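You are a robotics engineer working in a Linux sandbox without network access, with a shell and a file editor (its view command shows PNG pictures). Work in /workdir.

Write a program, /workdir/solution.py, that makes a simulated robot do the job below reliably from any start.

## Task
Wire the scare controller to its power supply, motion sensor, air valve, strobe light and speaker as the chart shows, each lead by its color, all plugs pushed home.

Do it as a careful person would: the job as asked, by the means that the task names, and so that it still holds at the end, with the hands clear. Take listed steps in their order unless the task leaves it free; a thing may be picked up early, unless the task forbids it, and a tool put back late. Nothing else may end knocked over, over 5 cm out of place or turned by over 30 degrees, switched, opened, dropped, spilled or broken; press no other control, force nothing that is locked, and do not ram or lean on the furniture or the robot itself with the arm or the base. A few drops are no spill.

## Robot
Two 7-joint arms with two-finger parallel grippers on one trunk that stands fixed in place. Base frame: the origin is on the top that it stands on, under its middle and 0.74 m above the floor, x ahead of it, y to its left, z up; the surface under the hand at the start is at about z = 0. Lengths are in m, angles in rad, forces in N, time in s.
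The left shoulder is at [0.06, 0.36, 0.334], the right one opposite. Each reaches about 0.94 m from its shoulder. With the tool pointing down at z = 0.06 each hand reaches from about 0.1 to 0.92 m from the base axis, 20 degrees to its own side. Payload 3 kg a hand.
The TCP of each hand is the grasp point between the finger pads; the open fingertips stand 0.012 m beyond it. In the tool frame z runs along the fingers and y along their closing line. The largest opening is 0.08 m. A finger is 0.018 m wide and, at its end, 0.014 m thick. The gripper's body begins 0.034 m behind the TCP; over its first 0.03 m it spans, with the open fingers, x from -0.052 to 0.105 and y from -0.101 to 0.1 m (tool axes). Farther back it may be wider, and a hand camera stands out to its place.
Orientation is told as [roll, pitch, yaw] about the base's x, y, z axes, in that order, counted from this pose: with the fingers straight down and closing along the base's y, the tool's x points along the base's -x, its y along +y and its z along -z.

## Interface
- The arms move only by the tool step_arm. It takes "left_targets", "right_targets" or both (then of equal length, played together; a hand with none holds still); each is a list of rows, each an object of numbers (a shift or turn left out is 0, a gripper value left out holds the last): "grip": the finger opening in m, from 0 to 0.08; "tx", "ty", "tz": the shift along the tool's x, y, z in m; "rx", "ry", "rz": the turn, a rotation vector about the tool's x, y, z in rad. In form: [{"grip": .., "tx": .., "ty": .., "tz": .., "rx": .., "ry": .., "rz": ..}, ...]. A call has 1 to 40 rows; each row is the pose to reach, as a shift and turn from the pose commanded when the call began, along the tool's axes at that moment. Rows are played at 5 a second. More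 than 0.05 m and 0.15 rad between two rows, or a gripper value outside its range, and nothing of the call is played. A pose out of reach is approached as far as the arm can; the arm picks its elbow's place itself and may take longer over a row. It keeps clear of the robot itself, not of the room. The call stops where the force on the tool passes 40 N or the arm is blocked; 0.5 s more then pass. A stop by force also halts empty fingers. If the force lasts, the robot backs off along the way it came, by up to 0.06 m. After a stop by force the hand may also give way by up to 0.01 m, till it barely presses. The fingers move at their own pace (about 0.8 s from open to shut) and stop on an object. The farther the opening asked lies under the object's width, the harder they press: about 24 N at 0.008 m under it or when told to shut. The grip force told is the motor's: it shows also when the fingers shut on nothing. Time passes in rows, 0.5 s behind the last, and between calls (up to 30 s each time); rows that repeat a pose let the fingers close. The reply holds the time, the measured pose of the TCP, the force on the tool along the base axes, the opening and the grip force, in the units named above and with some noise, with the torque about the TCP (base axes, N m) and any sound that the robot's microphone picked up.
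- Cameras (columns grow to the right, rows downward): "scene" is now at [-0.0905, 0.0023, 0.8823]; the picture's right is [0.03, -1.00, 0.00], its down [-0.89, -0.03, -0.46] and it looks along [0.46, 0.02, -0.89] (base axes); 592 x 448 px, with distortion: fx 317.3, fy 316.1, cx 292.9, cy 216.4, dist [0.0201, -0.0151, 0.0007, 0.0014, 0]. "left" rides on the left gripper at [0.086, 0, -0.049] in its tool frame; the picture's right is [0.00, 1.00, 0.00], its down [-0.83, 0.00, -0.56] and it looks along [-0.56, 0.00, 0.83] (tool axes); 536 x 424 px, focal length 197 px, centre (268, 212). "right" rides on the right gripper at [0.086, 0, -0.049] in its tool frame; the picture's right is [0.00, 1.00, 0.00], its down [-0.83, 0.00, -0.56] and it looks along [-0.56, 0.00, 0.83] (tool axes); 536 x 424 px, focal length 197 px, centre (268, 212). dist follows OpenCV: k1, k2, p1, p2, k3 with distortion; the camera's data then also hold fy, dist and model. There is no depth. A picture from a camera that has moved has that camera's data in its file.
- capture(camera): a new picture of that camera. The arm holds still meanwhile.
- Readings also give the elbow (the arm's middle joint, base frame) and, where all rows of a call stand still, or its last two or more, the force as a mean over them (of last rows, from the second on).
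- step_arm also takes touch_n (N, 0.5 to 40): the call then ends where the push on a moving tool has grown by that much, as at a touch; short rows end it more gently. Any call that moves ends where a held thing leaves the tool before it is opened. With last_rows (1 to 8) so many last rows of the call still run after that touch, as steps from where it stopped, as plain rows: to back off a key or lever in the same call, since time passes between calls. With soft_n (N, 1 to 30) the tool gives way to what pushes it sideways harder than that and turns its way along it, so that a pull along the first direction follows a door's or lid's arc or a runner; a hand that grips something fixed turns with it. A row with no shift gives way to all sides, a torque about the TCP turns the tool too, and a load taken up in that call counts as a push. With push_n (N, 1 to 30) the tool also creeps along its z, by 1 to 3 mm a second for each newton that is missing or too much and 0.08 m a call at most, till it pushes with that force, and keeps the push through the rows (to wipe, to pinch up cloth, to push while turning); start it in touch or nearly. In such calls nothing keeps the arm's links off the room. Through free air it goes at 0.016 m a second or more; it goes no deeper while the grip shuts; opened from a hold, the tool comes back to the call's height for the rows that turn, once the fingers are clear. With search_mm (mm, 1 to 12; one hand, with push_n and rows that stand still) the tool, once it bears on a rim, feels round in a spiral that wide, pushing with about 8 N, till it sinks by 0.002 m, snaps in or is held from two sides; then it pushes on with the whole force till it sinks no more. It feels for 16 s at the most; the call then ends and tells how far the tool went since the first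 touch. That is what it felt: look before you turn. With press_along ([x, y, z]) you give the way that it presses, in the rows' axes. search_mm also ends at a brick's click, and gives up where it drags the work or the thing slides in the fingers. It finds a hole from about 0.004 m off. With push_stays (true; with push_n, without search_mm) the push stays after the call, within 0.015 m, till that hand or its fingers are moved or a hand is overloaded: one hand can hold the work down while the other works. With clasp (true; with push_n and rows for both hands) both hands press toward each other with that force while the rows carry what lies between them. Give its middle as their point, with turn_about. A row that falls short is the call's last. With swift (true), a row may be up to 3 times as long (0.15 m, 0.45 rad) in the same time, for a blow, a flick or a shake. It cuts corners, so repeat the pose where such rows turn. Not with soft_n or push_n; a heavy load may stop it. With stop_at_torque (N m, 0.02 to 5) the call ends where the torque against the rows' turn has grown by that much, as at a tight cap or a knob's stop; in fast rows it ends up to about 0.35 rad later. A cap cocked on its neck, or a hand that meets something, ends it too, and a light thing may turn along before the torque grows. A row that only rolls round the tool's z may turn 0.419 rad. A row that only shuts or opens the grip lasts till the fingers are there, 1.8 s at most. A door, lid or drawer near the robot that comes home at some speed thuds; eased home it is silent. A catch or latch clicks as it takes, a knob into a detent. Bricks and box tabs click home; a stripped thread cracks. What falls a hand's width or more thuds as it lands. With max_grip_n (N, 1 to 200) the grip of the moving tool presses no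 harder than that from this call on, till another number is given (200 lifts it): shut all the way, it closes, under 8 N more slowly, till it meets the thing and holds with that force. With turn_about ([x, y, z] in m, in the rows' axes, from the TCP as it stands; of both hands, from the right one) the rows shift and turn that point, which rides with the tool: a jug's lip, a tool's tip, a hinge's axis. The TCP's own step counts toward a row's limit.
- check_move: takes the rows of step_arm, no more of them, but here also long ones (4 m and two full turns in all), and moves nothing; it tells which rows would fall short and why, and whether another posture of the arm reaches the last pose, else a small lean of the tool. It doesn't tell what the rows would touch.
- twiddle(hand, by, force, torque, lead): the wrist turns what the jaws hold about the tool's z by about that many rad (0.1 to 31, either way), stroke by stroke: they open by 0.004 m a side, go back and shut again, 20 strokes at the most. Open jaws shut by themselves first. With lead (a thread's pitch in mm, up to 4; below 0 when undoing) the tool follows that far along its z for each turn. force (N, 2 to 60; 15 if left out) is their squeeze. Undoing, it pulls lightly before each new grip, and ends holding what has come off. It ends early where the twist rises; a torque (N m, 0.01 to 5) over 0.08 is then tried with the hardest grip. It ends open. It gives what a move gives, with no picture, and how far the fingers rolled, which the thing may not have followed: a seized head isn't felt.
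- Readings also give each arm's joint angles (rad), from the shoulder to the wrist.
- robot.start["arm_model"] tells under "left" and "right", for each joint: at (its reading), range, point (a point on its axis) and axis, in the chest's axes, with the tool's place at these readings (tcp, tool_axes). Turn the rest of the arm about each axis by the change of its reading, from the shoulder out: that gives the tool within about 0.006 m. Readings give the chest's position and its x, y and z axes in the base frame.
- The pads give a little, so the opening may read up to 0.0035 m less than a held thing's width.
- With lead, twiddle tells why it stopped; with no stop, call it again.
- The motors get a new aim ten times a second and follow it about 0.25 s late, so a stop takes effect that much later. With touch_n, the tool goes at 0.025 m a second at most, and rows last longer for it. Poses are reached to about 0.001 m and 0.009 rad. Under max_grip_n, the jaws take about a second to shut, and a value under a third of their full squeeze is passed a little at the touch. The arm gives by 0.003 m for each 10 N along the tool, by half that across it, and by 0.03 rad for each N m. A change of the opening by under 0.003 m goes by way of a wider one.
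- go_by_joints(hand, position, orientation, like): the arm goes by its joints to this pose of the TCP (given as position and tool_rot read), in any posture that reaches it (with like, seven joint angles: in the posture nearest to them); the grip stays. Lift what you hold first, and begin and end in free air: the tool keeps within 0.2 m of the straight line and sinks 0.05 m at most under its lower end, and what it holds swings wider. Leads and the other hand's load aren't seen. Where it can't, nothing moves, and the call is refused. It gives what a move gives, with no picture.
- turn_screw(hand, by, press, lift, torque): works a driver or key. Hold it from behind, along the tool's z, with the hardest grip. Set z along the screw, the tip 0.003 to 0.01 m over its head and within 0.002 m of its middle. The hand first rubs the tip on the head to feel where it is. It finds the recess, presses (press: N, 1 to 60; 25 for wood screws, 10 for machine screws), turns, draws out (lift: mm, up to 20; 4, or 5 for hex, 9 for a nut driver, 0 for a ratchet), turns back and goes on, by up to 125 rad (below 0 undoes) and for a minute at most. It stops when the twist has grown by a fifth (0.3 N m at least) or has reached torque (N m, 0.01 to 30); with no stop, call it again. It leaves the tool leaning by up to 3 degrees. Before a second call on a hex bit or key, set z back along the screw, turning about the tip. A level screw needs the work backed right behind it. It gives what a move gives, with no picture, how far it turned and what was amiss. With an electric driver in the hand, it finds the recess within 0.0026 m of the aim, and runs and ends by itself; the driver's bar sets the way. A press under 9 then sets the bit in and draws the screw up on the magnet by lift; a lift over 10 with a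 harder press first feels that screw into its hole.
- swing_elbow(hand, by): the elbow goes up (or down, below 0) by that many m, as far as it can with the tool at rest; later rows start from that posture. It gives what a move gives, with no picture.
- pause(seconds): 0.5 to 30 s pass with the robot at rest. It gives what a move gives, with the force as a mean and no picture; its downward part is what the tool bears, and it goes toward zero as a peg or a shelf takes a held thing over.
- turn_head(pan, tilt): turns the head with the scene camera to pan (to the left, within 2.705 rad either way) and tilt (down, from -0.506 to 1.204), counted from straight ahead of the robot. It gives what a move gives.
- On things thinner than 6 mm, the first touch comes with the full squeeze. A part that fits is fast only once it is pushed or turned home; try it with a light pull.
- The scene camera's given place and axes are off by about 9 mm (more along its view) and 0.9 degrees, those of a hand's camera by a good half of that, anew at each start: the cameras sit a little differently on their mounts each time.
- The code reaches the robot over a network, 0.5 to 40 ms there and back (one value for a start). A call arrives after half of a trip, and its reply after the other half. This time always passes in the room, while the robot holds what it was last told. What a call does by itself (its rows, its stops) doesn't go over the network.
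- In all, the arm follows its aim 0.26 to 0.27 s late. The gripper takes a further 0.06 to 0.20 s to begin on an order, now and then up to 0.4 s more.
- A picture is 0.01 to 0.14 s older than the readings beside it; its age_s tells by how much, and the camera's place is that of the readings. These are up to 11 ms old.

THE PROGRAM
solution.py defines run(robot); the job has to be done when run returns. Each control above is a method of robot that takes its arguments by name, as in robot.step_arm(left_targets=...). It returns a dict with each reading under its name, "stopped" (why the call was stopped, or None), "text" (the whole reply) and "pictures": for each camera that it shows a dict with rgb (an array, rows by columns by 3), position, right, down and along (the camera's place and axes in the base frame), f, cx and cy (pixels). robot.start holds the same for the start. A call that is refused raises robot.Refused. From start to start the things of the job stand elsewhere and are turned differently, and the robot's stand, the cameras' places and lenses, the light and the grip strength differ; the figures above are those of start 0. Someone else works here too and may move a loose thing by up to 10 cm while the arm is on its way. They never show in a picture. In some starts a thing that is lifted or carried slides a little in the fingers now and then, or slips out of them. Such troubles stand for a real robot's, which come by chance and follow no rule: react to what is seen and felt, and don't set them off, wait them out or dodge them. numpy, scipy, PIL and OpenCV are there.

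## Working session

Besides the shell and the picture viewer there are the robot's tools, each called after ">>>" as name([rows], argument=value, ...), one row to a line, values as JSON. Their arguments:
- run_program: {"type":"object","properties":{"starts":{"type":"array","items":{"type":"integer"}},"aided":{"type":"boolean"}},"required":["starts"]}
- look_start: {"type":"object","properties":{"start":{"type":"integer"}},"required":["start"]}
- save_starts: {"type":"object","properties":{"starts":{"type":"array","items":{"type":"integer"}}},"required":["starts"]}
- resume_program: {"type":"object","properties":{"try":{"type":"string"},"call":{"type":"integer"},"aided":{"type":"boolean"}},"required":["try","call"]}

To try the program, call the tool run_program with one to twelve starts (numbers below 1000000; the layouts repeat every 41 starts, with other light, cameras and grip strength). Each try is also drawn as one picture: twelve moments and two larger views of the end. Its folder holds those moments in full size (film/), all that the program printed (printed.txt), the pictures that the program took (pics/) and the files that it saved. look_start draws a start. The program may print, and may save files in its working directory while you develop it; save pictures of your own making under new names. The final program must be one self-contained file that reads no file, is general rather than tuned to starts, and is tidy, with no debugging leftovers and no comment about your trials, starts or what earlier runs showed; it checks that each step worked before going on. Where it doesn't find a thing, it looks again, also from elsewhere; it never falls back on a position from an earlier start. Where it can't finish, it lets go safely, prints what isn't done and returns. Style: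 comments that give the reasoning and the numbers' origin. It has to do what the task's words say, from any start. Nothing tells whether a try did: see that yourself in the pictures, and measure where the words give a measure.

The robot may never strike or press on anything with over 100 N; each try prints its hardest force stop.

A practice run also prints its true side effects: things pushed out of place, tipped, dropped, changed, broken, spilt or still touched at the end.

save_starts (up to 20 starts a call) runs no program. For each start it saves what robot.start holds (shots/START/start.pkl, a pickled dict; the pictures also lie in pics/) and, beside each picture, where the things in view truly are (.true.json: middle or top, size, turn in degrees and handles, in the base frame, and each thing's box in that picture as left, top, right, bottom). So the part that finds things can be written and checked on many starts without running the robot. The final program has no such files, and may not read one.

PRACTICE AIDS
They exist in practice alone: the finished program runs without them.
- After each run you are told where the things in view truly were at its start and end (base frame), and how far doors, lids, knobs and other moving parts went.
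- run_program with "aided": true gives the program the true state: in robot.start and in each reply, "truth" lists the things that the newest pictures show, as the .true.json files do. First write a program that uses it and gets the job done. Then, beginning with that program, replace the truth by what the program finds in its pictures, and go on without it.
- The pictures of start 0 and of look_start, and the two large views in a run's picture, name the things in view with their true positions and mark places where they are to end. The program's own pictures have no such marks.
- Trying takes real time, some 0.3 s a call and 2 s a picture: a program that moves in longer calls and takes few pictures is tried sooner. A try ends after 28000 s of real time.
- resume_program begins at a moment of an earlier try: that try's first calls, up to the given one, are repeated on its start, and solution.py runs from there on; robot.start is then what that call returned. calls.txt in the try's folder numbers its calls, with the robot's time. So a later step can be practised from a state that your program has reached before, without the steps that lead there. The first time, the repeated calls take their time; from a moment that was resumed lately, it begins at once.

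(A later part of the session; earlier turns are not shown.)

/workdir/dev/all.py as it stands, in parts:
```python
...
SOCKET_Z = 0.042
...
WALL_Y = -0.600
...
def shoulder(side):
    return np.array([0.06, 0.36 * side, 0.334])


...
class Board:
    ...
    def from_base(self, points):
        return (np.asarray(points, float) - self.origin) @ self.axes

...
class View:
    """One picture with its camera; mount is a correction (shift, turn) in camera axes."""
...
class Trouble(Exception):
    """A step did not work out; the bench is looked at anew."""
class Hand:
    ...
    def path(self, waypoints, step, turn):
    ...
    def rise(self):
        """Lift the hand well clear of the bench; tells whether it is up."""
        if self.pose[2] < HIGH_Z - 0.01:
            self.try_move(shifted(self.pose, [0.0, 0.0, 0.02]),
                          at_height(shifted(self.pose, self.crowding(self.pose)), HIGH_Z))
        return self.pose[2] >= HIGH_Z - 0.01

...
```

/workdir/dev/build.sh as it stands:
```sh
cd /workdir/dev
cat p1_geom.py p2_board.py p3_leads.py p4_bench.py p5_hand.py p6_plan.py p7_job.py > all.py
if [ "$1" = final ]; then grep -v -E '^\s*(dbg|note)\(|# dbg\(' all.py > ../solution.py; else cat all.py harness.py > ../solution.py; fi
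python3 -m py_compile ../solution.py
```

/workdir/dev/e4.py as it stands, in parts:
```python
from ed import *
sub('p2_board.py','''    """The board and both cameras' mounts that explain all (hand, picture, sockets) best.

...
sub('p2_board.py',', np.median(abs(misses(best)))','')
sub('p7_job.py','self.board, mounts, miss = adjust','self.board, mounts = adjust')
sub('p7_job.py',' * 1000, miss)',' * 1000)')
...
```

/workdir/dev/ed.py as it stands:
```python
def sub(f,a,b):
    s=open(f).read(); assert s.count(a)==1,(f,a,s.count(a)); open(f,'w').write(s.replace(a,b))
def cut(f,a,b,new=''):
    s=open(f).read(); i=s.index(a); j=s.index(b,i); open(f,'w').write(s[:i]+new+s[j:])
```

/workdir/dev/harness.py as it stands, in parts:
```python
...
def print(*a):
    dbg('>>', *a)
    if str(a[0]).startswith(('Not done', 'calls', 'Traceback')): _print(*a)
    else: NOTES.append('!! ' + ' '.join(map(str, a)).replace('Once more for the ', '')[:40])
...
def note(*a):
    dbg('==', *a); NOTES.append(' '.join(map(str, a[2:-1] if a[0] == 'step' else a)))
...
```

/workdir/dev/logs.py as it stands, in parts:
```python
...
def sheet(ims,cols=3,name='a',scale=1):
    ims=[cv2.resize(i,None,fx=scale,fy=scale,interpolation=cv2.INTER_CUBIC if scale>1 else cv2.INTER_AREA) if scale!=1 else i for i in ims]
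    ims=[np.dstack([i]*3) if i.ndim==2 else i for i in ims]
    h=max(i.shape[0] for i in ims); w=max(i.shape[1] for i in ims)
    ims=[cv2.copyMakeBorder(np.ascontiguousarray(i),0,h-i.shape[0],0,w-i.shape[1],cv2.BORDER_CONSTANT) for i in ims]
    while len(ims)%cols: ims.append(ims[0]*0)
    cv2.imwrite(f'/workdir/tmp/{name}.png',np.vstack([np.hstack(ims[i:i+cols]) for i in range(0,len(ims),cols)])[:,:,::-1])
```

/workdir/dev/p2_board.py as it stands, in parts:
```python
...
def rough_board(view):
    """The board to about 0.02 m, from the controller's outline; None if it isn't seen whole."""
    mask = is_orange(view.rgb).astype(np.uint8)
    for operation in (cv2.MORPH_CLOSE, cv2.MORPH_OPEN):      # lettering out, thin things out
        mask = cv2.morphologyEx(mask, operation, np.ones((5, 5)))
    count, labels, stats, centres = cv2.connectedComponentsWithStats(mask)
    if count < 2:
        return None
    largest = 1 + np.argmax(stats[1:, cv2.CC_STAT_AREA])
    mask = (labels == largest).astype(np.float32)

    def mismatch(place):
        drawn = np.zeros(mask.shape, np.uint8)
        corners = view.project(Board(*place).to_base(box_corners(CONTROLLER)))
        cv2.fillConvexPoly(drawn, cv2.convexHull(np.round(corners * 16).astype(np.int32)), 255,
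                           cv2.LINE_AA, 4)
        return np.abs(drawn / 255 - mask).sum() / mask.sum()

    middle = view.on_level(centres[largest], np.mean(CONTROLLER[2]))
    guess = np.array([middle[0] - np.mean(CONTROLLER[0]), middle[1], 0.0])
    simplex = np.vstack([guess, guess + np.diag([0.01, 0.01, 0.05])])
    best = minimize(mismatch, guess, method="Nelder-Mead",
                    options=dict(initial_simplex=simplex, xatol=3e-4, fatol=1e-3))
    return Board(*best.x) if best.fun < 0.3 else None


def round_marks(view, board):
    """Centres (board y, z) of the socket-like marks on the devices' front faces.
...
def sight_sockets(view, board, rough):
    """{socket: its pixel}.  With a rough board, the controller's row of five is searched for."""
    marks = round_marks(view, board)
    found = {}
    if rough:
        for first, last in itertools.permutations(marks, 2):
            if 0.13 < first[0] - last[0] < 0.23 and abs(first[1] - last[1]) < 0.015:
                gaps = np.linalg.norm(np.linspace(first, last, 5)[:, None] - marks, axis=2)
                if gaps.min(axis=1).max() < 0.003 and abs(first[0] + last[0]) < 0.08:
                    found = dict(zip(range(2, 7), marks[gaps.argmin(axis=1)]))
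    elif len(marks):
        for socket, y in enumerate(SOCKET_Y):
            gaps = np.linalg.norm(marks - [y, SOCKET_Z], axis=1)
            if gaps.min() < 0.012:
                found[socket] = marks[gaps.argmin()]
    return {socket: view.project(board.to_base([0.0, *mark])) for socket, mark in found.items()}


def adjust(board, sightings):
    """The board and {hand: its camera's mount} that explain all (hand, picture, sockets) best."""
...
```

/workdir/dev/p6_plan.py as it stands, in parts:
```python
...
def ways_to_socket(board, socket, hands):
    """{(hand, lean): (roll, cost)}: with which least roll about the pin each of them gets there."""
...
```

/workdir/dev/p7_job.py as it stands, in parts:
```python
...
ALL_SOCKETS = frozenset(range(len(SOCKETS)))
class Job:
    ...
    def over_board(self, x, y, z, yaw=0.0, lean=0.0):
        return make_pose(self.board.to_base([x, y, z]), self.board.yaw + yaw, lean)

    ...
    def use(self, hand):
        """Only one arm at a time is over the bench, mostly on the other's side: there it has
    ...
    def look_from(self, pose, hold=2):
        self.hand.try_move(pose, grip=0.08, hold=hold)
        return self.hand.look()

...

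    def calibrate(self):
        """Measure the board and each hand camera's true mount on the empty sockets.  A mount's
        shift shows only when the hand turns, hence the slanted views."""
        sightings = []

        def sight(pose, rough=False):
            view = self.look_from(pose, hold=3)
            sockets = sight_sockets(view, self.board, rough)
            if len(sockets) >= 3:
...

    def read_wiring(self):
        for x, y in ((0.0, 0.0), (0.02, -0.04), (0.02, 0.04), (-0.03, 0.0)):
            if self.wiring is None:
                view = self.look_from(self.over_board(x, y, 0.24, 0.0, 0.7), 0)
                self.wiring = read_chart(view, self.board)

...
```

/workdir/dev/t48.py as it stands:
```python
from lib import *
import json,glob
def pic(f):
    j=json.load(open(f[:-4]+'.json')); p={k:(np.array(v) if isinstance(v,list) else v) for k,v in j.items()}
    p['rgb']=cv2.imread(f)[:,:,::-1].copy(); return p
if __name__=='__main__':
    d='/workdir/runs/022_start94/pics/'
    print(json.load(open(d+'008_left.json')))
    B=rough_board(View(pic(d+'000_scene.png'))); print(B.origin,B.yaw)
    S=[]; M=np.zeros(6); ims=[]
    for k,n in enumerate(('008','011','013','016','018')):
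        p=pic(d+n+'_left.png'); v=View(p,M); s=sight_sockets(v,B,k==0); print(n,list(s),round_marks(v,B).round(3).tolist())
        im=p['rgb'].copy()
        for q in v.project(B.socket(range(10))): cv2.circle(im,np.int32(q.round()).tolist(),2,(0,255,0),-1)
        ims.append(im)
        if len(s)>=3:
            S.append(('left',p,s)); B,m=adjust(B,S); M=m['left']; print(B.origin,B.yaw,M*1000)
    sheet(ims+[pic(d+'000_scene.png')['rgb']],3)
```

View /workdir/tmp/a.png

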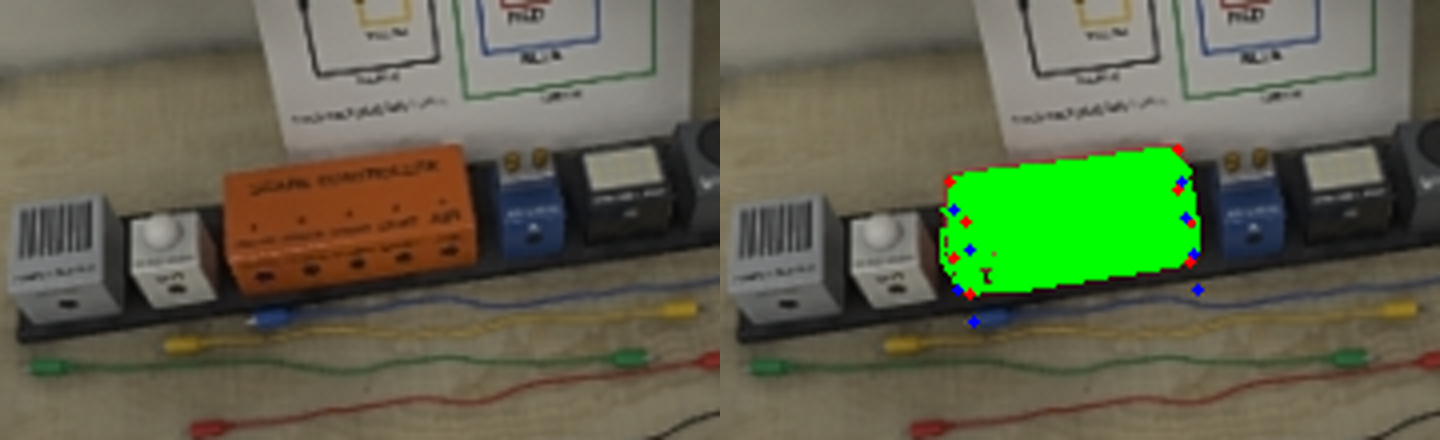

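```bash
cd /workdir/dev; cat > t50.py <<'E'
from t48 import *
import os
rows=[];ims=[]
for d in sorted(glob.glob('/workdir/runs/02[0-2]_*')):
    fs=sorted(glob.glob(d+'/pics/*.png'))
    sc=[f for f in fs if 'scene' in f]
    hs=[f for f in fs if 'scene' not in f and not os.path.basename(f).startswith('000')]
    if len(hs)<3: continue
    out=[]
    for f in [sc[0]]+hs[:2]:
        B=rough_board(View(pic(f)))
        out.append(None if B is None else (round(B.origin[0]-0.451,3),round(B.origin[1],3),round(B.yaw,3)))
    print(os.path.basename(d),[o and tuple(map(float,o)) for o in out])
d='/workdir/runs/022_start94/pics/'
sheet([pic(d+n)['rgb'] for n in('006_left.png','008_left.png')],2)
E
python3 t50.py
```

```text
020_start14 [(-0.001, 0.099, 0.024), (-0.006, 0.095, 0.028), (0.003, 0.102, -0.002)]
020_start25 [(0.008, 0.039, 0.003), (-0.001, 0.045, 0.009), (-0.003, 0.043, 0.003)]
020_start26 [(-0.0, -0.003, -0.012), (0.002, -0.005, 0.017), (-0.001, -0.002, 0.006)]
020_start27 [(0.014, 0.098, 0.007), (0.001, 0.102, -0.007), (0.0, 0.102, -0.004)]
020_start28 [(-0.023, 0.029, -0.003), (0.002, 0.051, 0.001), (0.002, 0.049, 0.022)]
020_start29 [(-0.019, -0.012, -0.0), (-0.001, -0.001, -0.01), (-0.002, -0.004, -0.002)]
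020_start30 [(-0.0, 0.009, -0.008), (-0.003, 0.044, 0.033), (0.005, 0.045, 0.011)]
020_start31 [(-0.019, -0.011, 0.013), (-0.001, -0.003, -0.0), (0.002, -0.002, -0.007)]
020_start32 [(0.005, 0.067, 0.034), (0.007, 0.048, 0.016), (0.001, 0.049, 0.012)]
020_start33 [(0.011, -0.056, -0.0), (-0.0, -0.054, 0.002), (-0.002, -0.051, -0.015)]
020_start34 [(-0.003, 0.032, -0.015), (0.011, 0.048, -0.0), (0.007, 0.048, 0.001)]
020_start35 [(-0.009, 0.044, 0.002), (0.006, 0.051, -0.006), (0.0, 0.051, -0.015)]
021_start0 [(0.014, 0.049, 0.023), (0.0, 0.048, 0.003), (-0.002, 0.048, -0.007)]
021_start18 [(-0.018, -0.05, 0.005), (-0.001, -0.055, -0.008), (0.0, -0.054, -0.024)]
021_start26 [(-0.0, -0.003, -0.012), (0.002, -0.004, 0.007), (-0.001, -0.002, 0.011)]
021_start3 [(-0.017, 0.033, 0.01), (-0.0, 0.044, 0.01), (0.0, 0.046, 0.006)]
021_start33 [(0.011, -0.056, -0.0), (-0.001, -0.054, 0.003), (-0.002, -0.052, -0.003)]
021_start34 [(-0.003, 0.032, -0.015), (0.011, 0.047, -0.001), (0.007, 0.048, -0.004)]
021_start35 [(-0.009, 0.044, 0.002), (0.007, 0.052, -0.008), (0.0, 0.049, -0.014)]
021_start36 [(-0.018, 0.094, 0.008), (0.009, 0.1, -0.003), (0.01, 0.098, 0.016)]
021_start37 [(-0.011, -0.0, -0.017), (-0.005, -0.007, -0.011), (-0.003, -0.006, -0.006)]
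021_start38 [(0.003, 0.034, 0.022), (0.003, 0.048, 0.005), (0.004, 0.047, -0.021)]
021_start39 [(-0.009, 0.051, -0.009), (-0.004, 0.05, -0.003), (-0.004, 0.05, -0.004)]
021_start57 [(0.006, -0.042, -0.002), (-0.01, -0.052, 0.002), (-0.01, -0.051, 0.003)]
022_start40 [(-0.008, 0.057, -0.003), (0.01, 0.045, -0.003), (0.001, 0.041, 0.012)]
022_start83 [(0.011, 0.043, 0.023), (0.001, 0.043, -0.013), (-0.003, 0.04, -0.012)]
022_start84 [(0.016, 0.041, 0.021), (0.002, 0.046, 0.002), (-0.002, 0.045, 0.004)]
022_start86 [(0.001, 0.093, -0.012), (0.001, 0.1, 0.004), (-0.001, 0.101, 0.015)]
022_start87 [(0.007, 0.042, 0.019), (0.004, 0.041, 0.017), (0.008, 0.043, -0.011)]
022_start88 [(-0.026, 0.049, 0.02), (-0.004, 0.046, -0.002), (-0.001, 0.049, -0.011)]
022_start89 [(-0.017, 0.047, -0.005), (-0.001, 0.05, -0.003), (0.001, 0.05, -0.011)]
022_start90 [(0.019, 0.053, -0.014), (0.002, 0.048, 0.001), (-0.002, 0.049, -0.001)]
022_start91 [(0.003, -0.03, 0.005), (0.004, -0.011, 0.006), (-0.001, -0.009, 0.012)]
022_start92 [(-0.01, 0.113, -0.004), (-0.008, 0.095, -0.006), (-0.006, 0.095, 0.0)]
022_start93 [(0.012, 0.048, -0.035), (-0.003, 0.041, -0.004), (-0.006, 0.039, 0.009)]
022_start94 [(0.038, 0.042, 0.008), (0.009, 0.039, -0.012), (0.004, 0.039, -0.01)]
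```

View /workdir/tmp/a.png

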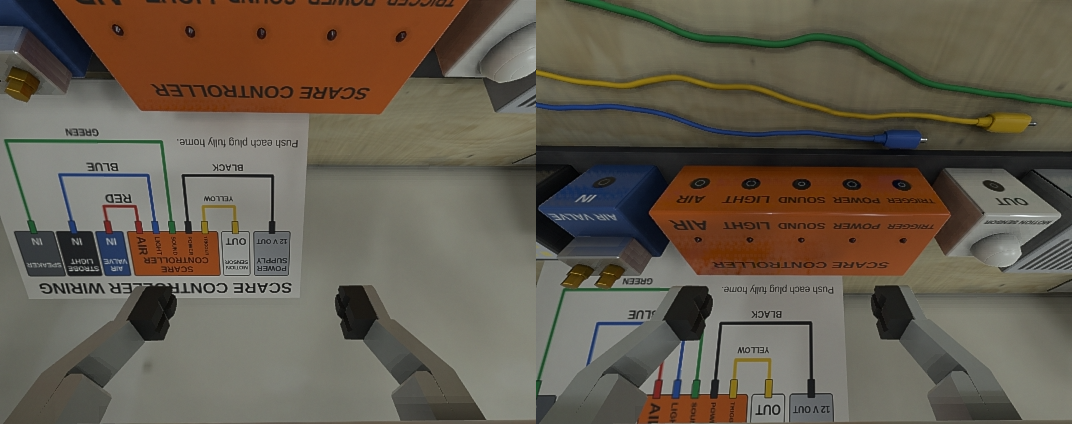

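```bash
cd /workdir/dev; mkdir -p old11; cp p*.py old11/; cat > e5.py <<'E'
from ed import *
cut('p7_job.py','    def calibrate(self):','    def read_wiring(self):','''    def sight_board(self, earlier, nudge):
        """Measure the board and this hand's camera mount on the empty sockets; gives the
        sightings.  A mount's shift shows only when the hand turns, hence the slanted views."""
        side, sightings = -self.hand.side, []
        for x, y, *rest in ((-0.05, 0.0, 0.15, 0.0, 0.2),
                            (-0.03, 0.04 * side, 0.115, -0.7 * side, 0.35),
                            (-0.10, 0.0, 0.11, 0.0, -0.2),
                            (-0.03, -0.04 * side, 0.115, 0.7 * side, 0.35),
                            (-0.04, 0.21 * side - 0.03, 0.11, 0.0, 0.3)):
            view = self.look_from(self.over_board(x - abs(nudge), y + nudge, *rest), hold=3)
            if not sightings:
                self.board = rough_board(view) or self.board
            sockets = sight_sockets(view, self.board, rough=not sightings)
            if len(sockets) >= 3:
                sightings.append((self.hand.name, view.picture, sockets))
                self.board, mounts = adjust(self.board, earlier + sightings)
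                dbg("sockets", list(sockets), self.board.origin, self.board.yaw, mounts[self.hand.name] * 1000)
                for hand in self.hands:
                    hand.mount = mounts[hand.name]
            elif not sightings:
                break                    # the other views are too low for a rough board
        return sightings

    def calibrate(self):
        sightings = []
        for hand in self.hands:
            hand.elbow_room = self.board.from_base(shoulder(hand.side))[1] > WALL_Y + 0.4
            self.use(hand)
            for nudge in (0.0, 0.015, -0.015, 0.03):
                hand.mount = np.zeros(6)
                fresh = self.sight_board(sightings, nudge)
                if len(fresh) >= 4:
                    break
                note("calibrating again")
                hand.rise()
            else:
                raise Trouble("too few sockets were seen to measure the board")
            sightings += fresh
            self.read_wiring()
        if self.wiring is None:
            raise Trouble("the chart could not be read")
        self.ways = {socket: ways_to_socket(self.board, socket, self.hands)
                     for socket in ALL_SOCKETS}

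''')
sub('p2_board.py','''    """The board to about 0.02 m, from the controller's outline; None if it isn't seen whole."""''',
'''    """The board from the controller's outline, or None.  The cameras' mounts are not exact, so
    this is off by up to 0.04 m from the head, and by 0.01 m from a hand close by."""''')
sub('p2_board.py','''    """{socket: its pixel}.  With a rough board, the controller's row of five is searched for."""
    marks = round_marks(view, board)
''','''    """{socket: its pixel}.  With a rough board, the controller's row of five is searched for."""
    marks = round_marks(view, board)
    marks = marks[abs(marks[:, 1] - SOCKET_Z) < 0.025]       # higher up is a row of five lamps
''')
E
python3 e5.py; cat p3_leads.py | sed -n 1,110p
```

```text
# ---------------------------------------------------------------- seeing the leads
# Hues are (log red/green, log blue/green), which light and shade leave alone.
HUES = {"yellow": (0.21, -1.30), "red": (1.03, -0.11), "green": (-0.66, -0.52),
        "blue": (-0.39, 0.56), "black": (0.02, 0.0)}
BENCH_HUE = np.array([0.10, -0.26], np.float32)


def hues(rgb):
    red, green, blue = np.log(np.moveaxis(rgb.astype(np.float32) + 4, -1, 0))
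    return np.stack([red - green, blue - green], axis=-1)


def ramp(values, low, high):
    return np.clip((values - low) / (high - low), 0, 1)


def colour_shares(rgb):
    """For each lead colour, a picture of how much each pixel belongs to it (0 to 1)."""
    hue = hues(cv2.GaussianBlur(rgb.astype(np.float32), (0, 0), 0.6))
    bench = np.linalg.norm(hue - BENCH_HUE, axis=2) < 0.12
    bench_hue = np.median(hue[bench], axis=0) if bench.sum() > 5000 else BENCH_HUE
    hue -= bench_hue
    strength = np.linalg.norm(hue, axis=2) + 1e-6
    shares = {}
    for colour, pure in HUES.items():
        pure = np.float32(pure) - bench_hue
        along = hue @ pure / np.linalg.norm(pure)
        if colour != "black":
            likeness = 0.91 if colour == "yellow" else 0.80  # orange lies close to yellow
            shares[colour] = (ramp(along / np.linalg.norm(pure), 0.17, 0.70)
                              * ramp(along / strength, likeness, likeness + 0.05))
            continue
        # Black is dark and grey: shadows keep the bench's hue, and stains are lighter.  A
        # far black cable is too thin to show its hue, so any thin dark line counts as well.
        grey = rgb.astype(np.float32).mean(axis=2) + 1
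        lit = cv2.blur(grey * bench, (91, 91)) + 0.02 * np.percentile(grey, 70)
        lit /= cv2.blur(bench.astype(np.float32), (91, 91)) + 0.02
        patch = ramp(along, 0.04, 0.15) * ramp(grey / lit, 0.85, 0.62)
        line = ramp(grey / cv2.morphologyEx(grey, cv2.MORPH_CLOSE, np.ones((7, 7))), 0.85, 0.65)
        tint = np.linalg.norm(hue - pure / 2, axis=2)
        coloured = cv2.dilate(ramp(tint, 0.28, 0.40), np.ones((5, 5)))
        # A glossy black plug mirrors the orange controller: the very dark may be tinted more.
        deep = ramp(grey / lit, 0.5, 0.38) * ramp(tint, 0.65, 0.5)
        shares[colour] = np.maximum(np.maximum(patch, line) * (1 - coloured), deep)
    return shares


def read_chart(view, board):
    """{colour: (left socket, right socket)} as the chart shows it, or None.

    The chart draws the devices side by side as they stand on the board, the controller in
    orange, with a plug of the lead's colour under every socket.
    """
    rgb = view.rgb
    mask = is_orange(rgb).astype(np.uint8)
    real = view.project(board.to_base(box_corners(CONTROLLER)))
    cv2.fillConvexPoly(mask, cv2.convexHull(np.int32(real)), 0)
    mask = cv2.morphologyEx(mask, cv2.MORPH_CLOSE, np.ones((7, 7)))
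    mask = cv2.morphologyEx(mask, cv2.MORPH_OPEN, np.ones((15, 15)))
    outlines = cv2.findContours(mask, cv2.RETR_EXTERNAL, cv2.CHAIN_APPROX_SIMPLE)[0]
    if not outlines:
        return None
    # The hand's camera hangs upside down: the box's lower edge has the lowest row numbers,
    # and its left end the higher column.
    corners = cv2.boxPoints(cv2.minAreaRect(max(outlines, key=cv2.contourArea)))
    corners = corners[np.argsort(corners[:, 1])]
    right, left = corners[:2][np.argsort(corners[:2, 0])]
    down = corners[:2].mean(axis=0) - corners[2:].mean(axis=0)
    steps = np.arange(-1.3, 2.7, 0.004)                      # in widths of the orange box
    for below in (0.14, 0.2, 0.28, 0.36):                    # in its heights
        line = (left + below * down + steps[:, None] * (right - left)).astype(np.float32)
        strip = cv2.remap(rgb, line[None, :, 0], line[None, :, 1], cv2.INTER_LINEAR,
                          borderMode=cv2.BORDER_REPLICATE)[0].astype(np.float32)
        ink = strip.min(axis=1) < 0.6 * np.median(strip.min(axis=1))
        runs = [run for run, in ndimage.find_objects(ndimage.label(ink)[0])
                if 3 < run.stop - run.start < 40]
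        seen = [hues(np.median(strip[run], axis=0)) for run in runs]
        colours = [min(HUES, key=lambda c: np.linalg.norm(hue - HUES[c])) for hue in seen]
        on_controller = [i for i, run in enumerate(runs) if 0 < steps[run].mean() < 1]
        if sorted(colours) == sorted(2 * list(HUES)) and on_controller == [2, 3, 4, 5, 6]:
            return {c: tuple(i for i in range(10) if colours[i] == c) for c in HUES}
    return None


def prism(rings, squareness):
    """Points round the plug's axis; rings are (place along the axis, half width)."""
    angle = np.linspace(0, 2 * np.pi, 16, endpoint=False)
    reach = (np.abs(np.cos(angle)) ** squareness + np.abs(np.sin(angle)) ** squareness)
    unit = np.stack([np.cos(angle), np.sin(angle)], axis=1) / reach[:, None] ** (1 / squareness)
    return np.array([[x, *(half * point)] for x, half in rings for point in unit])


# A plug's own frame: origin in the middle of its body, x toward the pin.
PLUG_HALF_LENGTH, PLUG_HALF_WIDTH = 0.015, 0.007
PLUG_BODY = prism([(0.015, 0.0064), (0.013, 0.007), (-0.008, 0.007), (-0.015, 0.0055)], 3.8)
PLUG_SLEEVE = prism([(-0.015, 0.0042), (-0.026, 0.0022)], 2.0)
LYING_CABLE = prism([(-0.022, 0.0035), (-0.045, 0.008)], 2.0)    # wherever it may bend to
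HELD_CABLE = prism([(-0.022, 0.003), (-0.040, 0.003)], 2.0)      # seen end on, it hides more


class Plug:
    def __init__(self, colour, centre, axes):
        self.colour, self.centre, self.axes = colour, np.asarray(centre, float), axes
        self.match = 0.0                 # how well its outline fits the pictures, up to 1
        self.covered = 0.0               # the share of its body that other leads hide

    @property
    def yaw(self):
```

```bash
cd /workdir/dev; bash build.sh
```

```text
(no output)
```

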